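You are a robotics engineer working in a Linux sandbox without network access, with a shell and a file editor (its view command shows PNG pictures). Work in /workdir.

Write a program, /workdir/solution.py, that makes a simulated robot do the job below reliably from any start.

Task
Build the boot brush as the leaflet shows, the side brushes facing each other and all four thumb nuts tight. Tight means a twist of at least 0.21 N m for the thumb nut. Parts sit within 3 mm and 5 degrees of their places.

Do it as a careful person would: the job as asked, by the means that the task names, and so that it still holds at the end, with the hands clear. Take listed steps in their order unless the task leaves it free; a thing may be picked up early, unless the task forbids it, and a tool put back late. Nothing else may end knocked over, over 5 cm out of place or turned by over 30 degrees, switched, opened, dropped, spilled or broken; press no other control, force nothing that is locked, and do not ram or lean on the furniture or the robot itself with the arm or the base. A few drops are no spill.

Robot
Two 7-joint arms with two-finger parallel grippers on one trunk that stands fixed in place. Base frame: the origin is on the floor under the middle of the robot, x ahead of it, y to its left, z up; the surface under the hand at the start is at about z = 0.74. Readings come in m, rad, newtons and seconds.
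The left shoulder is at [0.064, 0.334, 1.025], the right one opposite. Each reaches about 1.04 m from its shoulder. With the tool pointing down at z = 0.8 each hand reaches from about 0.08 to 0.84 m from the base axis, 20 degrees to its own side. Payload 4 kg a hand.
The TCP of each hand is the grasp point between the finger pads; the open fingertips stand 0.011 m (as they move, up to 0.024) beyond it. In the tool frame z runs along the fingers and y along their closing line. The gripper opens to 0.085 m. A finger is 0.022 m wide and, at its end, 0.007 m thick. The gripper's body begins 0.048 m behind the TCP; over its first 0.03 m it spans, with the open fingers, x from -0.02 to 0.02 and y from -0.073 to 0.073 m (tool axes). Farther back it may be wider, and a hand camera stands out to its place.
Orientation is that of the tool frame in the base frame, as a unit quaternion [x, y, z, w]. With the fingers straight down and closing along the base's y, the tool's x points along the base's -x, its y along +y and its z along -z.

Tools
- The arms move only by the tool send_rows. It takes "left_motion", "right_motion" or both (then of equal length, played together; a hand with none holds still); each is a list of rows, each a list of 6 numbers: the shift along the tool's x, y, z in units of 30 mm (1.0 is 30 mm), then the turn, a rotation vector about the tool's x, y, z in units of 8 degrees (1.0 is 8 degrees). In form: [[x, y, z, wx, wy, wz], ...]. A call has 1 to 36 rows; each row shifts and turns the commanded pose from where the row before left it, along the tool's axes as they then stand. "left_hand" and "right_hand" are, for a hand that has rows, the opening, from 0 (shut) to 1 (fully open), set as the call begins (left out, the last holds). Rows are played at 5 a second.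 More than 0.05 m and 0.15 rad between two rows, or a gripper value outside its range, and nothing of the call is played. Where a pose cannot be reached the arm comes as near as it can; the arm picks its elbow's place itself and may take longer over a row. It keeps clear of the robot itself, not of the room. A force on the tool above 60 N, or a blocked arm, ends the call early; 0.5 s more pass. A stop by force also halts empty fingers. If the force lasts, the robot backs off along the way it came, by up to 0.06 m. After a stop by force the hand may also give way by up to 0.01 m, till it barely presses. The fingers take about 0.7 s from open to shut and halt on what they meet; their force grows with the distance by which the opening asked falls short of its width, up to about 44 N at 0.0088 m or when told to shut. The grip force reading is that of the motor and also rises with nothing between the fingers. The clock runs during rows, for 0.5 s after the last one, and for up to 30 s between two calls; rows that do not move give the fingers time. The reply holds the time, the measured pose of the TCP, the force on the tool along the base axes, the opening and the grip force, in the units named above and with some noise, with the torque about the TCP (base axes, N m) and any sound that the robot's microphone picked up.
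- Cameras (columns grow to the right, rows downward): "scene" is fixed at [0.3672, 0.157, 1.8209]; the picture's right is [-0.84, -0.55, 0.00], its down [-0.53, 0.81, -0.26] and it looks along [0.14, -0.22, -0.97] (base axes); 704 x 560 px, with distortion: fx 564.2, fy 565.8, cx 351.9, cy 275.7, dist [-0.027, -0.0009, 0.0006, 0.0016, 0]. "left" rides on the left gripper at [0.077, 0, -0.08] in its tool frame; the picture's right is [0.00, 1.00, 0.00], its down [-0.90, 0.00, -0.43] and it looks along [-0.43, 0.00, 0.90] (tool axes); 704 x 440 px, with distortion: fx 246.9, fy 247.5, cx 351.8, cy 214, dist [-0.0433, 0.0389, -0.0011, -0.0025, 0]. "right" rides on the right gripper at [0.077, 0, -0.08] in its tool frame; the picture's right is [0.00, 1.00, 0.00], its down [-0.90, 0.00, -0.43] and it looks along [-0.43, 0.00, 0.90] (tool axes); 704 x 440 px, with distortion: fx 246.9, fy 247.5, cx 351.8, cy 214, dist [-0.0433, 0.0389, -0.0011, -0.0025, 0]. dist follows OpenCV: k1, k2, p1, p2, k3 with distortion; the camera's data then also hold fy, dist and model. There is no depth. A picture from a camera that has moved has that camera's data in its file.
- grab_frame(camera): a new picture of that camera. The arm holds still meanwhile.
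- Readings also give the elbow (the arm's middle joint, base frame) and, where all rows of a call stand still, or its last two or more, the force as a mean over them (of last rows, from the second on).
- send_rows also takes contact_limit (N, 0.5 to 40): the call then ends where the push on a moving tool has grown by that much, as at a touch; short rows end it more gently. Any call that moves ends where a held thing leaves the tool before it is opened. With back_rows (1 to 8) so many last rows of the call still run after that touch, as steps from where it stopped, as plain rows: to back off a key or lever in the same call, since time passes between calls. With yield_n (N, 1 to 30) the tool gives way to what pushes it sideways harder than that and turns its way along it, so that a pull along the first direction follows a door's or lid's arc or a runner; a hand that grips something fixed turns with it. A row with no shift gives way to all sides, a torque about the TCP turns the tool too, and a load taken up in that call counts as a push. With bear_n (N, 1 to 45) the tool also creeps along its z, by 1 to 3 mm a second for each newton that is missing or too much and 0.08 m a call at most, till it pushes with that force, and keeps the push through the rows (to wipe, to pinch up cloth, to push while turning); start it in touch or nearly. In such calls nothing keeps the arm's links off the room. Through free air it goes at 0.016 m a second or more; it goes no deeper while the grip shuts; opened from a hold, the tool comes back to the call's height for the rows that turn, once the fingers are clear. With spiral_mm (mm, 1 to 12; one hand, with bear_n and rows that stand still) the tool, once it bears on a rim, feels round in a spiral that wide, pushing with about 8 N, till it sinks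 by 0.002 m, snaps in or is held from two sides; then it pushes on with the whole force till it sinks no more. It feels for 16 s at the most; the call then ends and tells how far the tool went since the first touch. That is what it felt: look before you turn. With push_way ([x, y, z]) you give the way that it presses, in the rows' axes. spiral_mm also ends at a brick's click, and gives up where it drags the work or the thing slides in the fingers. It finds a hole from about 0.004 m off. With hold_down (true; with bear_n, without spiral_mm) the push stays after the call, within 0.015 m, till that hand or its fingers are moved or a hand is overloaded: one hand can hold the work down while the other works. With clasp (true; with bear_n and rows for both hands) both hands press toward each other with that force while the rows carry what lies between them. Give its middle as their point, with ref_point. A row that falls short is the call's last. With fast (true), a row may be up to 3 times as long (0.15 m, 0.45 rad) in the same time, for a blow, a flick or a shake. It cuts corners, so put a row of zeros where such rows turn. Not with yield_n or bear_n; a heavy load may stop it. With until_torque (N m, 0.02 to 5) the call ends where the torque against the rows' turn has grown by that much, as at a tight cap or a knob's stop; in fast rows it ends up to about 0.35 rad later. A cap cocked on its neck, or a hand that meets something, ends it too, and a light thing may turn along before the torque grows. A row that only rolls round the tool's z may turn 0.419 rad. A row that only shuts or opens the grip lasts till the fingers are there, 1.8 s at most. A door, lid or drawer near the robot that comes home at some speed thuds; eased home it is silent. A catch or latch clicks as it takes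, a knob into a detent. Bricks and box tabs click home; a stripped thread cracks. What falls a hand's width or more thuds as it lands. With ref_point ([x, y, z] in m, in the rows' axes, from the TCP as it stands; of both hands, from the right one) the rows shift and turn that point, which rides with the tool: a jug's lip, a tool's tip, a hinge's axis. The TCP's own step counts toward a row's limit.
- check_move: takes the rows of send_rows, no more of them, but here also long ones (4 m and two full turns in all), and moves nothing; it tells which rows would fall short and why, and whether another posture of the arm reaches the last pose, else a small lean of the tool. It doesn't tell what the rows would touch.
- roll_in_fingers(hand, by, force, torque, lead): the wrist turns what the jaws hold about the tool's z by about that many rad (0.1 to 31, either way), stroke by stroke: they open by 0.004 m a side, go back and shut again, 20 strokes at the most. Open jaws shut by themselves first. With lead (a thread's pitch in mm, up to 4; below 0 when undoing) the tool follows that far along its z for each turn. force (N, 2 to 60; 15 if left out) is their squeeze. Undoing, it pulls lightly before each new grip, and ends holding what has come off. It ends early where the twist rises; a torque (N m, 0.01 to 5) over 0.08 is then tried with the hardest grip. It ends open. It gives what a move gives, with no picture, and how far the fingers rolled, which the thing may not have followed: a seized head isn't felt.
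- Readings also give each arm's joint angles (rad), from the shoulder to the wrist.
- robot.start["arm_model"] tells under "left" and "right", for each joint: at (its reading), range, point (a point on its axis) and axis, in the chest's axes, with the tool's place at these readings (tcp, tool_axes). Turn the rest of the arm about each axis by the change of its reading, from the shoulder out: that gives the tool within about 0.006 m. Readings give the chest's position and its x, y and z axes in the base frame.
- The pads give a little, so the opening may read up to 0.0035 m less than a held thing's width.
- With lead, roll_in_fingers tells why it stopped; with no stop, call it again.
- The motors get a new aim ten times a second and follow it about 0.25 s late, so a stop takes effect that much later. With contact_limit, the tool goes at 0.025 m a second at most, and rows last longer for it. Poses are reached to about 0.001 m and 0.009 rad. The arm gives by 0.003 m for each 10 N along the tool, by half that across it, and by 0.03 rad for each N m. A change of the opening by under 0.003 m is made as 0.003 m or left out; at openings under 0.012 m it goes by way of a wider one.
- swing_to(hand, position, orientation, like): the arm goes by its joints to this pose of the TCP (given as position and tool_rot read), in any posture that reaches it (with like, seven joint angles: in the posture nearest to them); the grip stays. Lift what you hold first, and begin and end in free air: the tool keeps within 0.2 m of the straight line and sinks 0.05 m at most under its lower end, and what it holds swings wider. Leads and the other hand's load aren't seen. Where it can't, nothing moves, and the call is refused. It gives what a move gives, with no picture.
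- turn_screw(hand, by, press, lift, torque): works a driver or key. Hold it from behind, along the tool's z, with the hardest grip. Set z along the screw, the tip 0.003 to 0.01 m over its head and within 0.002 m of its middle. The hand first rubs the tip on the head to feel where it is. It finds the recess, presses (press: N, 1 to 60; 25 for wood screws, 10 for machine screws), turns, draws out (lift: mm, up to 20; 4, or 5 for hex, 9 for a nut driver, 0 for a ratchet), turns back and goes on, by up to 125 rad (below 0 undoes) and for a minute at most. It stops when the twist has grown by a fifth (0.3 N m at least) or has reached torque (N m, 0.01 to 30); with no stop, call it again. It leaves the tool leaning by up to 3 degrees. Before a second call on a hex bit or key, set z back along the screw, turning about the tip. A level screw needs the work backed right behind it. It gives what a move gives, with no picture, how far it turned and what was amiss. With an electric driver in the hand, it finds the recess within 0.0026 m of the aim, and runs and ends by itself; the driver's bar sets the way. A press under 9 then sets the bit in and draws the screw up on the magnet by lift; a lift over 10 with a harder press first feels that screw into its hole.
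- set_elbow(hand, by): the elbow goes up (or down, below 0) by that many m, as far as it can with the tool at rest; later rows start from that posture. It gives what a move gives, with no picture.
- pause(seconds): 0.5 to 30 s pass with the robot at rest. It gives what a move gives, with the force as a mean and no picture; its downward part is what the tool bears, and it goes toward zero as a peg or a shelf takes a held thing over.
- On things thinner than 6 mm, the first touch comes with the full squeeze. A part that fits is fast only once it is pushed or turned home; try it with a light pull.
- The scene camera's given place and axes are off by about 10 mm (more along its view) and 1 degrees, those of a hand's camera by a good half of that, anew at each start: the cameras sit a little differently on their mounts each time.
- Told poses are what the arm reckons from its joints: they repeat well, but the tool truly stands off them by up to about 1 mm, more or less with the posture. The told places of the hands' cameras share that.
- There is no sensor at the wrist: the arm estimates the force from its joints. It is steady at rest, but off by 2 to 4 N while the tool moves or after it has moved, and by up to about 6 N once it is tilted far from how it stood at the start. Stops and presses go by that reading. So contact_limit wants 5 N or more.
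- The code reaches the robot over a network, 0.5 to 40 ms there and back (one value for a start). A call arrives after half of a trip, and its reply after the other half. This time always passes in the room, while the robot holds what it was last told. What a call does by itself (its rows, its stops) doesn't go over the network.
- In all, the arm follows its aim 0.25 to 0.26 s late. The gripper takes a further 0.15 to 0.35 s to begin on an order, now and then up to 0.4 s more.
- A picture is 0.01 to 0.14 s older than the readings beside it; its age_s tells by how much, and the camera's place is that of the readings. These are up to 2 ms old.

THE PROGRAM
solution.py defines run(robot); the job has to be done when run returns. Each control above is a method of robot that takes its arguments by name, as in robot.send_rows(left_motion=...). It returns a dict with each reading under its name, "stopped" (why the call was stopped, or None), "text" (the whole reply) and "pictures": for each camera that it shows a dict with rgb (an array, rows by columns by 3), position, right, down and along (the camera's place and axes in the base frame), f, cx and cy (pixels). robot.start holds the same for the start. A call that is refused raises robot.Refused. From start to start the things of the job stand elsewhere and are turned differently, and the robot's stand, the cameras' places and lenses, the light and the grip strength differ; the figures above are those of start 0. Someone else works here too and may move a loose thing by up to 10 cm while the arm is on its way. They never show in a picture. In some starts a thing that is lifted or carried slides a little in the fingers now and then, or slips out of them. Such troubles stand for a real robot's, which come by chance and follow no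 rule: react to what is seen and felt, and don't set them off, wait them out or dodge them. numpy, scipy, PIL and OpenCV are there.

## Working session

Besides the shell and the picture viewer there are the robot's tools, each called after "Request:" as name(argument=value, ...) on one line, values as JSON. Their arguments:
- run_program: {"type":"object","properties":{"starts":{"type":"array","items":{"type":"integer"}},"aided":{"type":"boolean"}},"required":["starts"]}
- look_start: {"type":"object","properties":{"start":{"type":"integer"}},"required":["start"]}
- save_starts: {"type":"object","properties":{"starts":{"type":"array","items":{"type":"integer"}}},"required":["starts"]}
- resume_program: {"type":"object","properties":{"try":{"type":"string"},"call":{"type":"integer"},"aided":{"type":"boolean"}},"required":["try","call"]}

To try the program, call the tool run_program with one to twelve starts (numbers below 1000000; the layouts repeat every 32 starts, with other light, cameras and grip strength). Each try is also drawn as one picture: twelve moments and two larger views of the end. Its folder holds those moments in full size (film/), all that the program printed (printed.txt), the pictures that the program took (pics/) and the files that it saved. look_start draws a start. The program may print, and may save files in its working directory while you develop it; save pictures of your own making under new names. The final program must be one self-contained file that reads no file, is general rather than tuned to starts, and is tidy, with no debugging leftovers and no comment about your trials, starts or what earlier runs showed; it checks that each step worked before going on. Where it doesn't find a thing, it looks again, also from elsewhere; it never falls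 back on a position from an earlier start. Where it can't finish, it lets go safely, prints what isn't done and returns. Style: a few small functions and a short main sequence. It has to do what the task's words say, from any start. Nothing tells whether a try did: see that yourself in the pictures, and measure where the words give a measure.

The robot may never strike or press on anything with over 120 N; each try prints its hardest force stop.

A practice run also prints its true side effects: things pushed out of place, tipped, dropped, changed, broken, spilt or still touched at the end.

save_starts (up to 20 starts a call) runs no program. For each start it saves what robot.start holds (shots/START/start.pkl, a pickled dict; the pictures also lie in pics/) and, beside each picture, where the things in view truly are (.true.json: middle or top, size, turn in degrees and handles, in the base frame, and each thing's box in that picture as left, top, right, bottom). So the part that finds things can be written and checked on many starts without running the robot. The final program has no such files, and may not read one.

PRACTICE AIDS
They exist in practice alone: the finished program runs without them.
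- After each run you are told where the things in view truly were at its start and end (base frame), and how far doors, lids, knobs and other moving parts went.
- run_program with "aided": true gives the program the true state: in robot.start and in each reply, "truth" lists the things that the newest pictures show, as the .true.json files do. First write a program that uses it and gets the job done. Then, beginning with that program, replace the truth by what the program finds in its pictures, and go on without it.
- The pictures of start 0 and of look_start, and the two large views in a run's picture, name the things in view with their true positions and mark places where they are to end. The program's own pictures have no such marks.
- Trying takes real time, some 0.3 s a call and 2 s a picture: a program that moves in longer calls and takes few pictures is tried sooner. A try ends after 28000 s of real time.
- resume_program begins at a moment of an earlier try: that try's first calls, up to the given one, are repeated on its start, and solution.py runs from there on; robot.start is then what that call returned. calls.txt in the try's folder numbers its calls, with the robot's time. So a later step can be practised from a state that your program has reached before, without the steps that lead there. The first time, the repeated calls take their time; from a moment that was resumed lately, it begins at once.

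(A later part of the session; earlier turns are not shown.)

Request:
run_program(starts=[289,296,310,312,297,298,299,300,302,303,304,305], aided=true)

```text
start 289: the program ran to its end; ended at 1533 s after 420 calls; force stops 0; side effects: none; picture: runs/028_start289/film.png
truly, at the start (base frame, m): boot brush base middle [0.579, 0.044, 0.79], turned -170.0 degrees; sole brush middle [0.549, 0.392, 0.759], turned -133.0 degrees; sole brush middle [0.46, 0.334, 0.759], turned 86.0 degrees; sole brush middle [0.675, 0.372, 0.759], turned -84.0 degrees; mud bar middle [0.822, 0.322, 0.771], turned -102.0 degrees; side brush middle [0.618, 0.254, 0.76], turned -99.0 degrees; side brush middle [0.603, -0.192, 0.76], turned 176.0 degrees; post spacer middle [0.776, -0.233, 0.757], turned -127.0 degrees; post spacer middle [0.772, -0.122, 0.757], turned 114.0 degrees; post spacer middle [0.769, 0.059, 0.757], turned -134.0 degrees; post spacer middle [0.538, -0.339, 0.757], turned 162.0 degrees; thumb nut middle [0.764, -0.287, 0.748], turned -141.0 degrees; thumb nut middle [0.47, -0.367, 0.748], turned 120.0 degrees; thumb nut middle [0.685, -0.207, 0.748], turned 100.0 degrees; thumb nut middle [0.633, -0.355, 0.748], turned -60.0 degrees
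truly, at the end (base frame, m): boot brush base middle [0.574, 0.043, 0.79], turned -170.0 degrees; sole brush middle [0.567, 0.085, 0.773], turned -170.0 degrees; sole brush middle [0.577, 0.024, 0.773], turned -171.0 degrees; sole brush middle [0.587, -0.037, 0.773], turned 9.0 degrees; mud bar middle [0.558, 0.137, 0.777], turned -171.0 degrees; side brush middle [0.491, 0.017, 0.809], turned 10.0 degrees; side brush middle [0.661, 0.045, 0.809], turned -170.0 degrees; post spacer middle [0.487, -0.044, 0.771], turned -127.0 degrees; post spacer middle [0.684, -0.011, 0.771], turned 92.0 degrees; post spacer middle [0.665, 0.107, 0.771], turned -124.0 degrees; post spacer middle [0.467, 0.074, 0.771], turned -166.0 degrees; thumb nut middle [0.684, -0.011, 0.837], turned -65.0 degrees; thumb nut middle [0.664, 0.107, 0.837], turned 130.0 degrees; thumb nut middle [0.467, 0.074, 0.837], turned 110.0 degrees; thumb nut middle [0.487, -0.045, 0.837], turned -52.0 degrees

start 296: the program ran to its end; ended at 2263 s after 444 calls; force stops 0; side effects: none; picture: runs/028_start296/film.png
truly, at the start (base frame, m): boot brush base middle [0.676, 0.003, 0.79], turned 96.0 degrees; sole brush middle [0.623, 0.45, 0.759], turned 56.0 degrees; sole brush middle [0.57, 0.264, 0.759], turned -68.0 degrees; sole brush middle [0.766, 0.336, 0.759], turned 31.0 degrees; mud bar middle [0.873, 0.227, 0.771], turned -71.0 degrees; side brush middle [0.721, 0.207, 0.76], turned -90.0 degrees; side brush middle [0.726, -0.211, 0.76], turned 78.0 degrees; post spacer middle [0.755, -0.338, 0.757], turned 23.0 degrees; post spacer middle [0.605, -0.452, 0.757], turned -148.0 degrees; post spacer middle [0.628, -0.296, 0.757], turned 30.0 degrees; post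 spacer middle [0.737, -0.289, 0.757], turned 154.0 degrees; thumb nut middle [0.683, -0.366, 0.748], turned -28.0 degrees; thumb nut middle [0.599, -0.198, 0.748], turned 37.0 degrees; thumb nut middle [0.889, -0.018, 0.748], turned -11.0 degrees; thumb nut middle [1.007, -0.305, 0.748], turned -57.0 degrees
truly, at the end (base frame, m): boot brush base middle [0.61, 0.018, 0.79], turned 98.0 degrees; sole brush middle [0.653, 0.024, 0.773], turned 98.0 degrees; sole brush middle [0.592, 0.016, 0.773], turned -82.0 degrees; sole brush middle [0.53, 0.006, 0.773], turned -82.0 degrees; mud bar middle [0.704, 0.031, 0.777], turned -82.0 degrees; side brush middle [0.586, 0.101, 0.809], turned -82.0 degrees; side brush middle [0.611, -0.069, 0.809], turned 98.0 degrees; post spacer middle [0.553, -0.091, 0.771], turned 30.0 degrees; post spacer middle [0.672, -0.075, 0.771], turned -95.0 degrees; post spacer middle [0.644, 0.124, 0.771], turned 23.0 degrees; post spacer middle [0.525, 0.107, 0.771], turned 132.0 degrees; thumb nut middle [0.644, 0.124, 0.837], turned -6.0 degrees; thumb nut middle [0.672, -0.074, 0.837], turned 13.0 degrees; thumb nut middle [0.525, 0.107, 0.837], turned 27.0 degrees; thumb nut middle [0.553, -0.091, 0.837], turned 8.0 degrees

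start 310: the program ran to its end; ended at 1376 s after 350 calls; force stops 0; side effects: none; picture: runs/028_start310/film.png
truly, at the start (base frame, m): boot brush base middle [0.509, -0.029, 0.79], turned 3.0 degrees; sole brush middle [0.432, 0.313, 0.759], turned 124.0 degrees; sole brush middle [0.528, 0.244, 0.759], turned 91.0 degrees; sole brush middle [0.625, 0.355, 0.759], turned -7.0 degrees; mud bar middle [0.809, 0.229, 0.771], turned -106.0 degrees; side brush middle [0.556, 0.141, 0.76], turned -87.0 degrees; side brush middle [0.614, -0.228, 0.76], turned -64.0 degrees; post spacer middle [0.635, -0.367, 0.757], turned -28.0 degrees; post spacer middle [0.466, -0.36, 0.757], turned -80.0 degrees; post spacer middle [0.536, -0.418, 0.757], turned -176.0 degrees; post spacer middle [0.402, -0.249, 0.757], turned 150.0 degrees; thumb nut middle [0.407, -0.459, 0.748], turned 33.0 degrees; thumb nut middle [0.736, -0.257, 0.748], turned 21.0 degrees; thumb nut middle [0.696, 0.0, 0.748], turned 23.0 degrees; thumb nut middle [0.463, -0.289, 0.748], turned -144.0 degrees
truly, at the end (base frame, m): boot brush base middle [0.509, -0.028, 0.79], turned 3.0 degrees; sole brush middle [0.512, -0.072, 0.773], turned -177.0 degrees; sole brush middle [0.505, 0.051, 0.773], turned -177.0 degrees; sole brush middle [0.509, -0.011, 0.773], turned 3.0 degrees; mud bar middle [0.514, -0.124, 0.777], turned -177.0 degrees; side brush middle [0.595, -0.013, 0.809], turned -177.0 degrees; side brush middle [0.423, -0.021, 0.809], turned 3.0 degrees; post spacer middle [0.412, -0.082, 0.771], turned 4.0 degrees; post spacer middle [0.406, 0.038, 0.771], turned -17.0 degrees; post spacer middle [0.612, -0.072, 0.771], turned -159.0 degrees; post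 spacer middle [0.606, 0.048, 0.771], turned -177.0 degrees; thumb nut middle [0.412, -0.082, 0.837], turned 48.0 degrees; thumb nut middle [0.406, 0.038, 0.837], turned -39.0 degrees; thumb nut middle [0.606, 0.048, 0.837], turned 7.0 degrees; thumb nut middle [0.612, -0.072, 0.837], turned -144.0 degrees

start 312: the program ran to its end; ended at 1518 s after 408 calls; force stops 0; side effects: none; picture: runs/028_start312/film.png
truly, at the start (base frame, m): boot brush base middle [0.711, -0.192, 0.79], turned -90.0 degrees; sole brush middle [0.533, -0.011, 0.759], turned -65.0 degrees; sole brush middle [0.747, 0.104, 0.759], turned -174.0 degrees; sole brush middle [0.594, 0.23, 0.759], turned -63.0 degrees; mud bar middle [0.814, 0.239, 0.771], turned -101.0 degrees; side brush middle [0.694, -0.019, 0.76], turned -89.0 degrees; side brush middle [0.802, -0.43, 0.76], turned 110.0 degrees; post spacer middle [0.503, -0.22, 0.757], turned -11.0 degrees; post spacer middle [0.504, -0.387, 0.757], turned 43.0 degrees; post spacer middle [0.617, -0.384, 0.757], turned -168.0 degrees; post spacer middle [0.662, -0.372, 0.757], turned -164.0 degrees; thumb nut middle [0.519, -0.521, 0.748], turned 88.0 degrees; thumb nut middle [0.671, -0.453, 0.748], turned 88.0 degrees; thumb nut middle [0.871, -0.293, 0.748], turned -75.0 degrees; thumb nut middle [0.49, -0.465, 0.748], turned -115.0 degrees
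truly, at the end (base frame, m): boot brush base middle [0.653, -0.21, 0.79], turned -93.0 degrees; sole brush middle [0.672, -0.211, 0.773], turned -94.0 degrees; sole brush middle [0.734, -0.215, 0.773], turned -93.0 degrees; sole brush middle [0.61, -0.207, 0.773], turned -93.0 degrees; mud bar middle [0.557, -0.205, 0.777], turned 87.0 degrees; side brush middle [0.67, -0.125, 0.809], turned -93.0 degrees; side brush middle [0.659, -0.297, 0.809], turned 87.0 degrees; post spacer middle [0.61, -0.107, 0.771], turned 14.0 degrees; post spacer middle [0.598, -0.307, 0.771], turned 85.0 degrees; post spacer middle [0.73, -0.114, 0.771], turned -173.0 degrees; post spacer middle [0.718, -0.314, 0.771], turned -138.0 degrees; thumb nut middle [0.61, -0.108, 0.837], turned 100.0 degrees; thumb nut middle [0.598, -0.307, 0.837], turned 84.0 degrees; thumb nut middle [0.73, -0.115, 0.837], turned -123.0 degrees; thumb nut middle [0.718, -0.314, 0.837], turned -118.0 degrees

start 297: the program ran to its end; ended at 1440 s after 351 calls; force stops 0; side effects: none; picture: runs/028_start297/film.png
truly, at the start (base frame, m): boot brush base middle [0.598, 0.0, 0.79], turned -90.0 degrees; sole brush middle [0.45, 0.204, 0.759], turned -48.0 degrees; sole brush middle [0.547, 0.327, 0.759], turned -84.0 degrees; sole brush middle [0.648, 0.423, 0.759], turned -119.0 degrees; mud bar middle [0.755, 0.271, 0.771], turned -62.0 degrees; side brush middle [0.611, 0.206, 0.76], turned -90.0 degrees; side brush middle [0.665, -0.222, 0.76], turned -115.0 degrees; post spacer middle [0.762, 0.036, 0.757], turned 178.0 degrees; post spacer middle [0.578, -0.342, 0.757], turned 166.0 degrees; post spacer middle [0.833, -0.246, 0.757], turned 138.0 degrees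; post spacer middle [0.769, -0.343, 0.757], turned -67.0 degrees; thumb nut middle [0.431, -0.242, 0.748], turned -93.0 degrees; thumb nut middle [0.431, -0.14, 0.748], turned -180.0 degrees; thumb nut middle [0.534, -0.449, 0.748], turned -70.0 degrees; thumb nut middle [0.506, -0.173, 0.748], turned 159.0 degrees
truly, at the end (base frame, m): boot brush base middle [0.599, 0.0, 0.79], turned -90.0 degrees; sole brush middle [0.555, 0.0, 0.773], turned -90.0 degrees; sole brush middle [0.68, 0.0, 0.773], turned -90.0 degrees; sole brush middle [0.617, 0.0, 0.773], turned 90.0 degrees; mud bar middle [0.503, 0.0, 0.777], turned -90.0 degrees; side brush middle [0.611, 0.086, 0.809], turned -90.0 degrees; side brush middle [0.611, -0.086, 0.809], turned 90.0 degrees; post spacer middle [0.55, 0.1, 0.771], turned 177.0 degrees; post spacer middle [0.55, -0.1, 0.771], turned -119.0 degrees; post spacer middle [0.67, 0.1, 0.771], turned 153.0 degrees; post spacer middle [0.67, -0.1, 0.771], turned 8.0 degrees; thumb nut middle [0.67, -0.1, 0.837], turned -110.0 degrees; thumb nut middle [0.55, 0.1, 0.837], turned -179.0 degrees; thumb nut middle [0.55, -0.1, 0.837], turned -73.0 degrees; thumb nut middle [0.67, 0.1, 0.837], turned 158.0 degrees

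start 298: the program ran to its end; ended at 637 s after 194 calls; force stops 0; side effects: none; picture: runs/028_start298/film.png
truly, at the start (base frame, m): boot brush base middle [0.63, 0.089, 0.79], turned -1.0 degrees; sole brush middle [0.434, 0.43, 0.759], turned -160.0 degrees; sole brush middle [0.577, 0.385, 0.759], turned -164.0 degrees; sole brush middle [0.837, 0.352, 0.759], turned -68.0 degrees; mud bar middle [0.68, 0.368, 0.771], turned -86.0 degrees; side brush middle [0.564, 0.273, 0.76], turned 94.0 degrees; side brush middle [0.663, -0.142, 0.76], turned 84.0 degrees; post spacer middle [0.423, -0.064, 0.757], turned 121.0 degrees; post spacer middle [0.675, -0.3, 0.757], turned 164.0 degrees; post spacer middle [0.508, -0.29, 0.757], turned 84.0 degrees; post spacer middle [0.385, -0.005, 0.757], turned -119.0 degrees; thumb nut middle [0.539, -0.401, 0.748], turned -105.0 degrees; thumb nut middle [0.48, -0.177, 0.748], turned -17.0 degrees; thumb nut middle [0.578, -0.321, 0.748], turned -71.0 degrees; thumb nut middle [0.521, -0.123, 0.748], turned 91.0 degrees; bar block middle [0.68, 0.368, 0.753], turned 4.0 degrees
truly, at the end (base frame, m): boot brush base middle [0.616, 0.092, 0.79], turned 0.0 degrees; sole brush middle [0.434, 0.43, 0.759], turned -160.0 degrees; sole brush middle [0.577, 0.385, 0.759], turned -164.0 degrees; sole brush middle [0.837, 0.352, 0.759], turned -68.0 degrees; mud bar middle [0.68, 0.368, 0.771], turned -86.0 degrees; side brush middle [0.564, 0.273, 0.76], turned 94.0 degrees; side brush middle [0.663, -0.142, 0.76], turned 84.0 degrees; post spacer middle [0.423, -0.064, 0.757], turned 121.0 degrees; post spacer middle [0.675, -0.3, 0.757], turned 164.0 degrees; post spacer middle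 [0.508, -0.29, 0.757], turned 84.0 degrees; post spacer middle [0.385, -0.005, 0.757], turned -119.0 degrees; thumb nut middle [0.539, -0.401, 0.748], turned -105.0 degrees; thumb nut middle [0.48, -0.177, 0.748], turned -17.0 degrees; thumb nut middle [0.578, -0.321, 0.748], turned -71.0 degrees; thumb nut middle [0.521, -0.123, 0.748], turned 91.0 degrees; bar block middle [0.68, 0.368, 0.753], turned 4.0 degrees

start 299: the program ran to its end; ended at 1506 s after 399 calls; force stops 0; side effects: none; picture: runs/028_start299/film.png
truly, at the start (base frame, m): boot brush base middle [0.598, 0.05, 0.79], turned -90.0 degrees; sole brush middle [0.616, 0.329, 0.759], turned 73.0 degrees; sole brush middle [0.818, 0.354, 0.759], turned -97.0 degrees; sole brush middle [0.535, 0.495, 0.759], turned -154.0 degrees; mud bar middle [0.728, 0.384, 0.771], turned -85.0 degrees; side brush middle [0.605, 0.221, 0.76], turned -92.0 degrees; side brush middle [0.513, -0.134, 0.76], turned -96.0 degrees; post spacer middle [0.671, -0.296, 0.757], turned -41.0 degrees; post spacer middle [0.756, -0.343, 0.757], turned 109.0 degrees; post spacer middle [0.467, -0.313, 0.757], turned 163.0 degrees; post spacer middle [0.505, -0.231, 0.757], turned -171.0 degrees; thumb nut middle [0.66, -0.2, 0.748], turned 134.0 degrees; thumb nut middle [0.52, -0.352, 0.748], turned -66.0 degrees; thumb nut middle [0.725, -0.129, 0.748], turned -108.0 degrees; thumb nut middle [0.731, -0.229, 0.748], turned 120.0 degrees
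truly, at the end (base frame, m): boot brush base middle [0.598, 0.05, 0.79], turned -90.0 degrees; sole brush middle [0.555, 0.049, 0.773], turned -90.0 degrees; sole brush middle [0.679, 0.05, 0.773], turned -90.0 degrees; sole brush middle [0.617, 0.05, 0.773], turned 90.0 degrees; mud bar middle [0.503, 0.05, 0.777], turned -90.0 degrees; side brush middle [0.611, 0.136, 0.809], turned -90.0 degrees; side brush middle [0.611, -0.036, 0.809], turned 90.0 degrees; post spacer middle [0.67, -0.05, 0.771], turned 18.0 degrees; post spacer middle [0.67, 0.15, 0.771], turned 154.0 degrees; post spacer middle [0.55, -0.05, 0.771], turned -138.0 degrees; post spacer middle [0.55, 0.15, 0.771], turned -152.0 degrees; thumb nut middle [0.67, -0.05, 0.837], turned 125.0 degrees; thumb nut middle [0.55, -0.05, 0.837], turned -54.0 degrees; thumb nut middle [0.67, 0.15, 0.837], turned -65.0 degrees; thumb nut middle [0.55, 0.15, 0.837], turned 117.0 degrees; bar block middle [0.728, 0.384, 0.753], turned 5.0 degrees

start 300: the program ran to its end; ended at 1508 s after 396 calls; force stops 0; side effects: none; picture: runs/028_start300/film.png
truly, at the start (base frame, m): boot brush base middle [0.53, 0.098, 0.79], turned -90.0 degrees; sole brush middle [0.485, 0.518, 0.759], turned -87.0 degrees; sole brush middle [0.425, 0.323, 0.759], turned -87.0 degrees; sole brush middle [0.608, 0.45, 0.759], turned -61.0 degrees; mud bar middle [0.776, 0.347, 0.771], turned -118.0 degrees; side brush middle [0.588, 0.296, 0.76], turned 86.0 degrees; side brush middle [0.577, -0.118, 0.76], turned 91.0 degrees; post spacer middle [0.446, -0.193, 0.757], turned -42.0 degrees; post spacer middle [0.783, -0.179, 0.757], turned -26.0 degrees; post spacer middle [0.369, 0.039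, 0.757], turned 18.0 degrees; post spacer middle [0.404, -0.337, 0.757], turned -172.0 degrees; thumb nut middle [0.484, -0.248, 0.748], turned -78.0 degrees; thumb nut middle [0.803, -0.047, 0.748], turned -121.0 degrees; thumb nut middle [0.57, -0.223, 0.748], turned -73.0 degrees; thumb nut middle [0.531, -0.362, 0.748], turned 135.0 degrees
truly, at the end (base frame, m): boot brush base middle [0.53, 0.098, 0.79], turned -90.0 degrees; sole brush middle [0.549, 0.097, 0.773], turned 90.0 degrees; sole brush middle [0.611, 0.097, 0.773], turned -90.0 degrees; sole brush middle [0.487, 0.098, 0.773], turned -90.0 degrees; mud bar middle [0.435, 0.099, 0.777], turned -90.0 degrees; side brush middle [0.542, 0.011, 0.809], turned 90.0 degrees; side brush middle [0.542, 0.184, 0.809], turned -90.0 degrees; post spacer middle [0.481, -0.002, 0.771], turned -28.0 degrees; post spacer middle [0.602, 0.197, 0.771], turned -12.0 degrees; post spacer middle [0.482, 0.198, 0.771], turned 17.0 degrees; post spacer middle [0.601, -0.002, 0.771], turned -173.0 degrees; thumb nut middle [0.482, 0.198, 0.837], turned -80.0 degrees; thumb nut middle [0.602, 0.197, 0.837], turned -136.0 degrees; thumb nut middle [0.601, -0.003, 0.837], turned -77.0 degrees; thumb nut middle [0.481, -0.002, 0.837], turned 152.0 degrees

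start 302: the program ran to its end; ended at 1816 s after 419 calls; force stops 0; side effects: none; picture: runs/028_start302/film.png
truly, at the start (base frame, m): boot brush base middle [0.568, -0.052, 0.79], turned -83.0 degrees; sole brush middle [0.465, 0.283, 0.759], turned 93.0 degrees; sole brush middle [0.526, 0.279, 0.759], turned -96.0 degrees; sole brush middle [0.589, 0.262, 0.759], turned -85.0 degrees; mud bar middle [0.663, 0.319, 0.771], turned -88.0 degrees; side brush middle [0.559, 0.138, 0.76], turned 86.0 degrees; side brush middle [0.525, -0.267, 0.76], turned -103.0 degrees; post spacer middle [0.412, -0.378, 0.757], turned 88.0 degrees; post spacer middle [0.397, -0.441, 0.757], turned -143.0 degrees; post spacer middle [0.764, -0.232, 0.757], turned 101.0 degrees; post spacer middle [0.387, -0.177, 0.757], turned 49.0 degrees; thumb nut middle [0.756, -0.058, 0.748], turned -168.0 degrees; thumb nut middle [0.673, -0.425, 0.748], turned -113.0 degrees; thumb nut middle [0.596, -0.386, 0.748], turned 71.0 degrees; thumb nut middle [0.708, -0.255, 0.748], turned 80.0 degrees; bar block middle [0.663, 0.319, 0.753], turned 2.0 degrees
truly, at the end (base frame, m): boot brush base middle [0.567, -0.048, 0.79], turned -82.0 degrees; sole brush middle [0.524, -0.055, 0.773], turned 98.0 degrees; sole brush middle [0.646, -0.036, 0.773], turned -82.0 degrees; sole brush middle [0.585, -0.046, 0.773], turned 98.0 degrees; mud bar middle [0.472, -0.062, 0.777], turned -81.0 degrees; side brush middle [0.591, -0.131, 0.809], turned 99.0 degrees; side brush middle [0.565, 0.038, 0.809], turned -82.0 degrees; post spacer middle [0.652, -0.136, 0.771], turned 97.0 degrees; post spacer middle [0.533, -0.154, 0.771], turned -85.0 degrees; post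 spacer middle [0.623, 0.062, 0.771], turned 132.0 degrees; post spacer middle [0.504, 0.044, 0.771], turned 58.0 degrees; thumb nut middle [0.623, 0.062, 0.837], turned -170.0 degrees; thumb nut middle [0.504, 0.044, 0.837], turned -127.0 degrees; thumb nut middle [0.533, -0.154, 0.837], turned 66.0 degrees; thumb nut middle [0.652, -0.136, 0.837], turned 136.0 degrees; bar block middle [0.662, 0.319, 0.753], turned 2.0 degrees

start 303: the program ran to its end; ended at 1483 s after 349 calls; force stops 0; side effects: none; picture: runs/028_start303/film.png
truly, at the start (base frame, m): boot brush base middle [0.562, -0.099, 0.79], turned -17.0 degrees; sole brush middle [0.443, 0.327, 0.759], turned 49.0 degrees; sole brush middle [0.554, 0.233, 0.759], turned -119.0 degrees; sole brush middle [0.421, 0.165, 0.759], turned 80.0 degrees; mud bar middle [0.744, 0.147, 0.771], turned -89.0 degrees; side brush middle [0.561, 0.097, 0.76], turned -92.0 degrees; side brush middle [0.558, -0.35, 0.76], turned -89.0 degrees; post spacer middle [0.375, -0.123, 0.757], turned 40.0 degrees; post spacer middle [0.428, -0.419, 0.757], turned -4.0 degrees; post spacer middle [0.575, -0.472, 0.757], turned 143.0 degrees; post spacer middle [0.528, -0.453, 0.757], turned -153.0 degrees; thumb nut middle [0.452, -0.487, 0.748], turned 88.0 degrees; thumb nut middle [0.627, -0.446, 0.748], turned 177.0 degrees; thumb nut middle [0.397, -0.479, 0.748], turned 111.0 degrees; thumb nut middle [0.731, -0.341, 0.748], turned -48.0 degrees; bar block middle [0.744, 0.147, 0.753], turned 1.0 degrees
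truly, at the end (base frame, m): boot brush base middle [0.562, -0.099, 0.79], turned -17.0 degrees; sole brush middle [0.548, -0.141, 0.773], turned -17.0 degrees; sole brush middle [0.587, -0.022, 0.773], turned 163.0 degrees; sole brush middle [0.568, -0.081, 0.773], turned -17.0 degrees; mud bar middle [0.533, -0.19, 0.777], turned -17.0 degrees; side brush middle [0.648, -0.113, 0.809], turned 163.0 degrees; side brush middle [0.484, -0.061, 0.809], turned -17.0 degrees; post spacer middle [0.452, -0.115, 0.771], turned 38.0 degrees; post spacer middle [0.489, -0.001, 0.771], turned 39.0 degrees; post spacer middle [0.643, -0.175, 0.771], turned 139.0 degrees; thumb nut middle [0.452, -0.115, 0.837], turned 97.0 degrees; thumb nut middle [0.643, -0.175, 0.837], turned 171.0 degrees; thumb nut middle [0.679, -0.061, 0.837], turned 125.0 degrees; thumb nut middle [0.488, -0.001, 0.837], turned -40.0 degrees

start 304: the program ran to its end; ended at 1699 s after 487 calls; force stops 0; side effects: none; picture: runs/028_start304/film.png
truly, at the start (base frame, m): boot brush base middle [0.559, 0.021, 0.79], turned 1.0 degrees; sole brush middle [0.492, 0.354, 0.759], turned -147.0 degrees; sole brush middle [0.775, 0.112, 0.759], turned 103.0 degrees; sole brush middle [0.697, 0.349, 0.759], turned -54.0 degrees; mud bar middle [0.663, 0.222, 0.771], turned -52.0 degrees; side brush middle [0.504, 0.22, 0.76], turned -79.0 degrees; side brush middle [0.578, -0.183, 0.76], turned -101.0 degrees; post spacer middle [0.729, -0.033, 0.757], turned -174.0 degrees; post spacer middle [0.646, -0.278, 0.757], turned -94.0 degrees; post spacer middle [0.518, -0.353, 0.757], turned 144.0 degrees; post spacer middle [0.72, -0.205, 0.757], turned -3.0 degrees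; thumb nut middle [0.796, -0.347, 0.748], turned 84.0 degrees; thumb nut middle [0.813, -0.084, 0.748], turned 79.0 degrees; thumb nut middle [0.612, -0.36, 0.748], turned 174.0 degrees; thumb nut middle [0.686, -0.337, 0.748], turned 3.0 degrees; bar block middle [0.663, 0.222, 0.753], turned 38.0 degrees
truly, at the end (base frame, m): boot brush base middle [0.559, 0.021, 0.79], turned 1.0 degrees; sole brush middle [0.558, 0.038, 0.773], turned -179.0 degrees; sole brush middle [0.558, 0.101, 0.773], turned -179.0 degrees; sole brush middle [0.561, -0.023, 0.773], turned 1.0 degrees; mud bar middle [0.562, -0.075, 0.777], turned 1.0 degrees; side brush middle [0.645, 0.033, 0.809], turned -179.0 degrees; side brush middle [0.473, 0.031, 0.809], turned 1.0 degrees; post spacer middle [0.658, 0.094, 0.771], turned -28.0 degrees; post spacer middle [0.458, 0.09, 0.771], turned -61.0 degrees; post spacer middle [0.66, -0.026, 0.771], turned -155.0 degrees; post spacer middle [0.46, -0.03, 0.771], turned 58.0 degrees; thumb nut middle [0.658, 0.094, 0.837], turned 39.0 degrees; thumb nut middle [0.458, 0.09, 0.837], turned 133.0 degrees; thumb nut middle [0.46, -0.03, 0.837], turned 170.0 degrees; thumb nut middle [0.66, -0.026, 0.837], turned -16.0 degrees

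start 305: the program ran to its end; ended at 1600 s after 429 calls; force stops 0; side effects: none; picture: runs/028_start305/film.png
truly, at the start (base frame, m): boot brush base middle [0.601, -0.005, 0.79], turned 167.0 degrees; sole brush middle [0.428, 0.28, 0.759], turned -75.0 degrees; sole brush middle [0.646, 0.319, 0.759], turned -93.0 degrees; sole brush middle [0.392, 0.142, 0.759], turned -91.0 degrees; mud bar middle [0.789, 0.311, 0.771], turned -108.0 degrees; side brush middle [0.622, 0.196, 0.76], turned -90.0 degrees; side brush middle [0.553, -0.186, 0.76], turned -89.0 degrees; post spacer middle [0.496, -0.362, 0.757], turned 119.0 degrees; post spacer middle [0.388, -0.055, 0.757], turned -159.0 degrees; post spacer middle [0.384, -0.233, 0.757], turned -12.0 degrees; post spacer middle [0.626, -0.248, 0.757], turned -110.0 degrees; thumb nut middle [0.58, -0.427, 0.748], turned -35.0 degrees; thumb nut middle [0.631, -0.36, 0.748], turned -70.0 degrees; thumb nut middle [0.438, -0.434, 0.748], turned 29.0 degrees; thumb nut middle [0.409, -0.283, 0.748], turned -101.0 degrees
truly, at the end (base frame, m): boot brush base middle [0.586, 0.0, 0.79], turned 167.0 degrees; sole brush middle [0.583, -0.018, 0.773], turned -12.0 degrees; sole brush middle [0.569, -0.078, 0.773], turned -12.0 degrees; sole brush middle [0.596, 0.043, 0.773], turned 168.0 degrees; mud bar middle [0.606, 0.094, 0.777], turned -13.0 degrees; side brush middle [0.668, -0.029, 0.809], turned 167.0 degrees; side brush middle [0.5, 0.008, 0.809], turned -12.0 degrees; post spacer middle [0.499, 0.07, 0.771], turned 166.0 degrees; post spacer middle [0.473, -0.048, 0.771], turned 6.0 degrees; post spacer middle [0.669, -0.091, 0.771], turned -123.0 degrees;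 thumb nut middle [0.473, -0.048, 0.837], turned -20.0 degrees; thumb nut middle [0.668, -0.091, 0.837], turned -82.0 degrees; thumb nut middle [0.499, 0.069, 0.837], turned 44.0 degrees; thumb nut middle [0.694, 0.026, 0.837], turned -99.0 degrees
```

```bash
cd /workdir; wc -l dev/src/*.py; grep -E "^(Setback|Not fitted|The boot|[A-Za-z]*Error|END)" runs/028_*/log.txt | cut -c1-220
```

```text
   90 dev/src/10_geometry.py
  226 dev/src/20_shapes.py
   32 dev/src/25_maps.py
  366 dev/src/30_vision.py
  144 dev/src/35_strays.py
  195 dev/src/40_arm.py
  181 dev/src/50_plan.py
  192 dev/src/60_bench.py
  407 dev/src/70_job.py
 1833 total
runs/028_start289/log.txt:Setback: the side brush slipped out of the fingers.
runs/028_start289/log.txt:Setback: the thumb nut slipped out of the fingers.
runs/028_start289/log.txt:The boot brush is built.
runs/028_start289/log.txt:END sim 1532.6 real 2344.1917300224304
runs/028_start296/log.txt:The boot brush is built.
runs/028_start296/log.txt:END sim 2262.5 real 3710.3259012699127
runs/028_start297/log.txt:The boot brush is built.
runs/028_start297/log.txt:END sim 1440.2 real 2302.0550689697266
runs/028_start298/log.txt:Not fitted or not tight: sole brush, sole brush, sole brush, mud bar, spacer, spacer, spacer, spacer, side brush, side brush, thumb nut, thumb nut, thumb nut, thumb nut.
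runs/028_start298/log.txt:END sim 636.5 real 642.358633518219
runs/028_start299/log.txt:Setback: the sole brush slipped out of the fingers.
runs/028_start299/log.txt:The boot brush is built.
runs/028_start299/log.txt:END sim 1506.2 real 2321.9374253749847
runs/028_start300/log.txt:Setback: the thumb nut slipped out of the fingers.
runs/028_start300/log.txt:The boot brush is built.
runs/028_start300/log.txt:END sim 1507.7 real 2341.99795627594
runs/028_start302/log.txt:Setback: the thumb nut slipped out of the fingers.
runs/028_start302/log.txt:The boot brush is built.
runs/028_start302/log.txt:END sim 1815.6 real 2917.883472919464
runs/028_start303/log.txt:The boot brush is built.
runs/028_start303/log.txt:END sim 1483.1 real 2373.9867498874664
runs/028_start304/log.txt:Setback: the spacer slipped out of the fingers.
runs/028_start304/log.txt:Setback: the thumb nut slipped out of the fingers.
runs/028_start304/log.txt:Setback: the thumb nut slipped out of the fingers.
runs/028_start304/log.txt:The boot brush is built.
runs/028_start304/log.txt:END sim 1698.8 real 2465.8179116249084
runs/028_start305/log.txt:Setback: the sole brush cannot be taken as planned.
runs/028_start305/log.txt:Setback: the mud bar does not go home.
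runs/028_start305/log.txt:Setback: the thumb nut slipped out of the fingers.
runs/028_start305/log.txt:The boot brush is built.
runs/028_start305/log.txt:END sim 1600.4 real 2414.7803423404694
runs/028_start310/log.txt:The boot brush is built.
runs/028_start310/log.txt:END sim 1375.8 real 2193.877784729004
runs/028_start312/log.txt:The boot brush is built.
runs/028_start312/log.txt:END sim 1518.2 real 2307.42751121521
```

```bash
cd /workdir; cat dev/src/70_job.py
```

```text
# ---------------------------------------------------------------- bringing the base within reach

PIN_OPENING = 24 * MM
OVERSHOOT = 10 * MM


def seats_in_reach(hands, base):
    """Whether a hand that points straight down gets to every seat that needs it so."""
    for kind, seat in SEATS:
        grips, costs = upright_grips(kind)
        tools = kind.alike(pose((4 * MM, 0, 0)) @ base @ seat)[None] @ grips[costs == 0][:, None]
        if kind in (SOLE, BAR, NUT) and not any((hand.reaches(tools) & hand.reaches(raised(tools, (kind.entry + 11) * MM))).any()
                                                for hand in hands):
            return False
    return True


def shift_for_base(bench):
    """A small shift that brings all seats within reach, over table that is as free as can be."""
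    taken = widened(heights_of(bench.loose), 6 * MM) > TABLE + MM
    plate = apply(bench.base.pose, BASE.solids[0].corners)

    def cost(shift):
        swept = np.zeros(GRID, np.uint8)
        swept[cells(np.r_[plate, plate + shift + OVERSHOOT * unit(shift)])] = 1
        return norm(shift) + MM * (taken & (outline_of(swept) > 0)).sum()

    shifts = np.array(list(product(np.arange(-0.15, 0, 0.005), np.arange(-0.1, 0.101, 0.01), [0])))
    for shift in sorted(shifts, key=cost):
        if seats_in_reach(bench.hands, pose(shift) @ bench.base.pose):
            return shift + OVERSHOOT * unit(shift)
    raise Setback("the base cannot be brought within reach")


def pin_grip(bench, shift):
    """A hand and its pose round a pin that leads the base's middle along the shift, with the fingers closing that way."""
    base, room = bench.base, Room(bench.heights())
    pins = apply(base.pose, [(x * MM, y * MM, (PLATE + 3) * MM + fingertip(6 * MM)) for x, y in PINS])
    leads = unit((pins - base.middle)[:, :2]) @ unit(shift[:2])
    tools = np.array([tool_at(pin, np.arctan2(shift[1], shift[0]) + turn) for pin in pins for turn in (np.pi / 2, -np.pi / 2)])
    costs = room.tightness(tools, hand_points(PIN_OPENING)) - 3 * np.repeat(leads, 2)
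    costs = np.array([np.where(hand.reaches(tools) & hand.reaches(pose(shift) @ tools), costs + hand.strain(tools), np.inf)
                      for hand in bench.hands])
    if costs.min() == np.inf:
        raise Setback("no pin of the base is within reach")
    side, best = np.unravel_index(costs.argmin(), costs.shape)
    return bench.hands[side], tools[best]


def draw_base_near(bench):
    """Slides the base nearer by one of its pins if a seat is out of reach. Tells whether all are within reach now."""
    before = bench.base.pose
    if seats_in_reach(bench.hands, before):
        return True
    shift = shift_for_base(bench)
    hand, tool = pin_grip(bench, shift)
    bench.call(hand)
    hand.travel(hand.aloft(tool), PIN_OPENING)
    if not bench.place_base(hand.look()) or not is_near(before, bench.base.pose, 5 * MM, 3 * DEG):
        raise Setback("the base is not where it was")
    if hand.move(tool, contact_limit=10):
        raise Setback("the fingers did not get down round the base's pin")
    hand.grip(0)
    hand.move(pose(shift) @ tool, stride=4 * MM)
    hand.grip(PIN_OPENING)
    hand.rise()
    bench.base.pose = pose(shift) @ before
    bench.seek_base()
    return False


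# ---------------------------------------------------------------- taking parts and putting them down

def seen_at(view, part, spread, others):
    """The part's pose as the picture shows it, or None if it is not about where it should be."""
    frame, edges = fit_edges([view], part.kind, part.pose, spread, pose(part.middle), others)
    return frame if edges > 0.45 and part.kind.coincides(frame, part.pose, 4 * MM, 6 * DEG) else None


def confirm(bench, view, part):
    """Makes sure that a loose part is where it is thought to be."""
    bench.observe(view)
    if part in bench.loose:
        frame = seen_at(view, part, ON_TABLE / 5, bench.things(but=part))
        if frame is None:
            bench.strays.append(bench.lift_out(part))
        else:
            part.pose = frame
    if part not in bench.loose:
        raise Setback(f"the {part.kind.name} is not where it should be")


def choose_plan(bench, kind, seat):
    """The best plan for the next move: to right a fallen part, to fit a part, or to stand it where it is handier."""
    def best(parts, goal=None):
        rooms = [Room(bench.heights(but=part)) for part in parts]
        return cheapest(plan_for(hand, part, room, goal) for part, room in zip(parts, rooms) for hand in bench.hands)

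    parts = [thing for thing in bench.loose if thing.kind.name == kind.name and thing.upright]
    plan = best([thing for thing in bench.loose if not thing.upright]) or best(parts, bench.base.pose @ seat) or best(parts)
    if not plan:
        raise Setback(f"no {kind.name} is found that a hand can take")
    return plan


def approach(bench, plan):
    """Brings the open hand over the part till a picture shows it right below. Gives the plan for that place."""
    hand, part = plan.hand, plan.part
    bench.call(hand)
    hover, opening = hand.aloft(plan.hover), FULL_OPENING
    for _ in range(5):
        hand.travel(hover, opening)
        confirm(bench, hand.look(), part)
        plan = plan_for(hand, part, Room(bench.heights(but=part)), plan.goal)
        if not plan:
            raise Setback(f"the {part.kind.name} cannot be taken as planned")
        if is_near(hand.pose, plan.hover, 7 * MM, 20 * DEG) and opening == plan.width + 2 * plan.gap:
            return plan
        hover, opening = plan.hover, plan.width + 2 * plan.gap
        hand.grip(opening)
    raise Setback(f"the {part.kind.name} does not keep still")


def take(bench, plan):
    hand = plan.hand
    hand.move(plan.hover)
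    part = bench.lift_out(plan.part)
    if not hand.move(plan.pick, contact_limit=10):
        hand.seize(part.kind, plan.grip, plan.pick, plan.width, plan.gap)
    if not hand.load:
        hand.move(plan.hover)
        bench.strays.append(part)
        raise Setback(f"the fingers missed the {part.kind.name}")


def hand_over(giver, taker, frame, grip):
    """Passes the held part to the other hand, which takes it so that it can stand it upright."""
    kind, given, taken = giver.load.kind, frame @ inv(giver.load.pose), frame @ grip
    giver.travel(given @ BACK)
    taker.travel(taken @ BACK, kind.width + 2 * PICK_GAP)
    try:
        giver.move(given, stride=20 * MM)
        taker.move(taken @ pose((0, 0, -45 * MM)))
        if is_near(giver.pose, given, 3 * MM, 2 * DEG) and not taker.move(taken, contact_limit=10):
            taker.seize(kind, grip, giver.pose @ giver.load.pose @ grip, kind.width, PICK_GAP)
        if not taker.load:
            raise Setback(f"the other hand missed the {kind.name}")
        giver.release(PICK_GAP)
    finally:
        for hand in sorted((giver, taker), key=lambda hand: hand.load is not None):
            hand.move(hand.pose @ BACK, stride=20 * MM)


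def resting_poses(bench, hand, attitude):
    """The poses at free places, with this side of it down, in which the hand can set its part down; the handiest first."""
    kind = hand.load.kind
    centred = pose((*-apply(attitude, kind.middle)[:2], 0)) @ attitude
    frames = np.array([pose((*place, 0), (0, 0, angle)) @ centred
                       for place, angle in product(bench.free_places(kind)[:80], np.arange(12) * np.pi / 6)]).reshape(-1, 4, 4)
    costs = best_tools(hand, (frames @ inv(hand.load.pose))[:, None], hand_points(hand.width + 2 * PLACE_GAP) - (0, 0, 2 * MM),
                       Room(bench.heights()), LIFT)[1] + 0.0005 * np.arange(len(frames))
    return list(frames[costs.argsort()[:(costs < np.inf).sum()]])


def can_stand(hand):
    """Whether the hand's grip lets it stand its part upright."""
    return hand.load.pose[2, 2] < -0.5 and abs(hand.load.pose[1, 2]) < 0.1


def resting_pose(bench, hand):
    """Where the held part is best set down: upright and so that a hand can fit it from there, else as it hangs."""
    kind, room = hand.load.kind, Room(bench.heights())
    goal = bench.base.pose @ next(seat for number, (wanted, seat) in enumerate(SEATS) if wanted is kind and number not in bench.fitted)
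    frames = resting_poses(bench, hand, laid_flat(kind, np.eye(4))) if can_stand(hand) else []
    for frame in frames[:120]:
        if any(plan_upright(other, Thing(kind, frame), room, goal) for other in bench.hands):
            return frame
    frames = frames or resting_poses(bench, hand, laid_flat(kind, DOWN @ hand.load.pose))
    if not frames:
        raise Setback(f"there is no room to set the {kind.name} down")
    return frames[0]


def put_down(bench, hand):
    """Sets the held part down on the table, and makes sure that it stays there."""
    kind, frame = hand.load.kind, resting_pose(bench, hand)
    part, target = Thing(kind, tidied(kind, frame)), frame @ inv(hand.load.pose)
    bench.call(hand)
    hand.travel(raised(target, 30 * MM))
    hand.move(raised(target, -10 * MM), stride=3 * MM, contact_limit=7)
    hand.release()
    hand.move(raised(hand.pose, LIFT), stride=10 * MM)
    bench.loose.append(part)
    hand.rise()
    confirm(bench, hand.look(), part)


def regrip(bench, hand):
    """Has the other hand take the held part over if this one cannot stand it upright. Gives the hand that holds it then."""
    meeting = None if can_stand(hand) else plan_meeting(hand, bench.other(hand))
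    if meeting:
        hand_over(hand, bench.other(hand), *meeting)
    return bench.other(hand) if meeting else hand


# ---------------------------------------------------------------- fitting parts

IN_HAND = np.array([1.5 * MM, 0.5 * MM, 1.5 * MM, 0.3 * DEG, 0.3 * DEG, 0.5 * DEG])
ON_SEAT = np.array([1.5 * MM] * 3 + [2 * DEG] * 3)
ON_POST = np.array([0.5 * MM, 0.5 * MM, 5 * MM, 0, 0, 0])
CLOSE_BY = np.array([(0, 0), (3, 0), (-3, 0), (0, 3), (0, -3)]) * MM
TURNS = [(0.35, 15)] * 4 + [(0.3, 60), (0.25, 60)]      # twist and squeeze; weak fingers slip short of the first twist
PITCH = 1.25


def steadied(view, kind, frame, before):
    """The pose of a small part without a slight shift along the line of sight, which one picture cannot tell."""
    shift, ray = apply(frame, kind.middle) - apply(before, kind.middle), unit(apply(before, kind.middle) - view.camera[:3, 3])
    along = (shift @ ray) * ray
    return pose(-along) @ frame if norm(along) < 3.5 * MM and norm(shift - along) < 1.3 * MM else frame


def check_load(view):
    """Finds how the part truly sits in the fingers; it may have slid along their faces."""
    kind, before = view.hand.load.kind, view.load[0].pose
    if kind is BAR:
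        frame = before @ pose((bar_slide(view, before), 0, 0))
    else:
        slides = [view.tool[:3, :3] @ (x * MM, 0, z * MM) for x, z in product(np.arange(-9, 9.1, 0.6), repeat=2)]
        frame, edges = fit_edges([view], kind, best_shift(view, kind, before, slides), IN_HAND, view.tool, reaches=(2, 1.5))
        if 0 < edges < 0.4:
            raise Setback(f"the {kind.name} does not sit in the fingers as it should")
    view.hand.load.pose = inv(view.tool) @ (frame if kind.period else steadied(view, kind, frame, before))


def refit_base(bench, view, number):
    """The base's pose as this picture shows it, near this seat above all."""
    parts, others = [part for other, part in bench.fitted.items() if other != number], bench.loose + view.load
    pivot = pose((bench.base.pose @ SEATS[number][1])[:3, 3])
    base, edges = fit_nearby(view, assembly(parts), bench.base.pose, CLOSE_BY, pivot, others)
    if edges < 0.5:
        raise Setback("the base is not where it was")
    bench.base.pose = levelled(base, TABLE)
    return fit_edges([view], BASE, base, BASE_FINE, pivot, carried(base, parts) + others, (2.5, 1.5))[0]


def aim(bench, hand, number, seat):
    """Fits the held part and the base to one picture. Gives the tool's pose that has the part on its seat."""
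    view = hand.look()
    check_load(view)
    return refit_base(bench, view, number) @ seat @ inv(hand.load.pose)


def press_home(hand, target):
    """Lowers the held part onto its pins, posts or slots. Tells whether they took it; if not, it is drawn back."""
    kind = hand.load.kind
    above = raised(target, (kind.entry + 8) * MM)
    hand.settle(above)
    hand.move(raised(target, -10 * MM), stride=3 * MM, contact_limit=8 if kind is NUT else 16)
    return hand.pose[2, 3] - target[2, 3] < kind.slack * MM or bool(hand.move(above, stride=3 * MM, contact_limit=10))


def insert(bench, hand, number, goal):
    """Puts the held part on its seat, trying a little to either side if it lands on top, and makes sure that it stays there."""
    kind, seat = SEATS[number]
    seat = min(kind.alike(seat), key=lambda frame: norm(turn_of(inv(bench.base.pose @ frame) @ goal)))
    hand.travel(hand.aloft(raised(bench.base.pose @ seat @ inv(hand.load.pose), (kind.entry + 28) * MM)))
    target = aim(bench, hand, number, seat)
    for aside in (0,) if kind is BAR else (0, -1.5 * MM, 1.5 * MM, -3.5 * MM, 3.5 * MM):
        hand.travel(raised(target, (kind.entry + 28) * MM))
        target = aim(bench, hand, number, seat)
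        if press_home(hand, pose(aside * unit(target[:3, 0] * (1, 1, 0))) @ target):
            break
    else:
        raise Setback(f"the {kind.name} does not go home")
    part = Thing(kind, target @ hand.load.pose)
    hand.release()
    hand.rise()
    if seen_at(hand.look(), part, ON_SEAT, bench.things()) is None:
        bench.strays.append(part)
        raise Setback(f"the {kind.name} is not seen on its seat")
    bench.fitted[number] = Thing(kind, seat)


def nut_height(bench, hand, number):
    """Looks at a nut on its post. Gives its pose as this hand sees it, and how far it has yet to go down."""
    view, nut, seat = hand.look(), bench.fitted[number], SEATS[number][1]
    base = refit_base(bench, view, number)
    others = carried(base, [part for part in bench.fitted.values() if part is not nut])
    frame, edges = max((fit_edges([view], NUT, raised(base @ seat, -share * THREAD * MM), ON_POST, others=others, reaches=(3, 1.5))
                        for share in (0, 0.5, 1)), key=lambda fit: fit[1])
    if edges < 0.45:
        bench.strays.append(Thing(NUT, base @ bench.fitted.pop(number).pose))
        raise Setback("a thumb nut is not seen on its post")
    nut.pose = raised(seat, (inv(base @ seat) @ frame)[2, 3])
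    return frame[:3, 3], nut.pose[2, 3] - seat[2, 3] + THREAD * MM


def nut_grip(bench, number):
    """The nearest hand that reaches a nut on its post, and its pose round the nut."""
    nut, (grips, costs) = bench.base.pose @ bench.fitted[number].pose, upright_grips(NUT)
    for hand in sorted(bench.hands, key=lambda hand: norm(hand.pose[:3, 3] - nut[:3, 3])):
        (frame,), (cost,) = plan_seat(hand, NUT, grips[[costs.argmin()]], Room(heights_of([bench.base])), nut)
        if cost < np.inf:
            return hand, frame @ grips[costs.argmin()]
    raise Setback("a thumb nut is out of reach")


def tighten(bench, number):
    """Turns a nut down its post till the twist has risen. Tells whether it has, with the nut down on the side brush."""
    place, (hand, tool) = (bench.base.pose @ bench.fitted[number].pose)[:3, 3], nut_grip(bench, number)
    bench.call(hand)
    hand.travel(raised(tool, 33 * MM), NUT.width + 2 * PLACE_GAP)
    tool = pose(nut_height(bench, hand, number)[0] - place) @ tool
    if hand.move(tool, contact_limit=10):
        raise Setback("the fingers did not get down round the thumb nut")
    for twist, squeeze in TURNS:
        hand.reading = hand.robot.roll_in_fingers(hand=hand.side, by=31, force=squeeze, torque=twist, lead=PITCH)
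        if hand.reading["stopped"]:
            break
    risen = "twist" in (hand.reading["stopped"] or "")
    hand.move(raised(hand.pose, 36 * MM))
    return nut_height(bench, hand, number)[1] < 2.5 * MM and risen


def deliver(bench, hand, number):
    """Sets a part down to be taken afresh. The mud bar may topple there, so it goes straight to its seat if the grip allows."""
    kind, seat = SEATS[number]
    if kind is BAR and hand.load.kind is BAR and can_stand(hand):
        (goal,), (cost,) = plan_seat(hand, BAR, inv(hand.load.pose)[None], Room(bench.heights()), bench.base.pose @ seat)
        if cost < np.inf:
            bench.call(hand)
            return insert(bench, hand, number, goal)
    put_down(bench, hand)


def fit_part(bench, number):
    """Makes the next move toward having a part fast on this seat. Tells whether it is."""
    kind, seat = SEATS[number]
    if number in bench.fitted:
        return kind is not NUT or tighten(bench, number)
    plan = approach(bench, choose_plan(bench, kind, seat))
    take(bench, plan)
    if plan.goal is None:
        deliver(bench, regrip(bench, plan.hand), number)
    else:
        insert(bench, plan.hand, number, plan.goal)
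    return False


# ---------------------------------------------------------------- the job

TRIES = 14


def free_hands(bench):
    """Lifts the hands clear and sets down whatever they hold."""
    for hand in bench.hands:
        if hand.pose[2, 3] < 1:
            hand.rise()
        if hand.load:
            put_down(bench, hand)


def recover(bench):
    """Frees the hands after a setback and looks for whatever is no longer accounted for."""
    free_hands(bench)
    bench.strays += [hand.lost for hand in bench.hands if hand.lost]
    for hand in bench.hands:
        hand.lost = None
    if bench.table.any():
        bench.seek_base()
        bench.search()


def persist(bench, step, *arguments):
    """Repeats a step till it tells that it is done; after a setback, things are first put in order."""
    in_order = True
    for _ in range(TRIES):
        try:
            if not in_order:
                recover(bench)
            in_order = True
            if step(bench, *arguments):
                return True
        except (Setback, bench.hands[0].robot.Refused) as setback:
            print(f"Setback: {setback}.")
            in_order = False
    return False


def withdraw(bench):
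    """Lets go safely and takes both hands aside."""
    free_hands(bench)
    for hand in bench.hands:
        hand.park()
    return True


def run(robot):
    bench = Bench(robot)
    undone = list(range(len(SEATS)))
    if persist(bench, Bench.survey) and persist(bench, draw_base_near):
        while undone and persist(bench, fit_part, undone[0]):
            undone.pop(0)
    persist(bench, withdraw)
    print(f"Not fitted or not tight: {', '.join(SEATS[number][0].name for number in undone)}." if undone else "The boot brush is built.")
```

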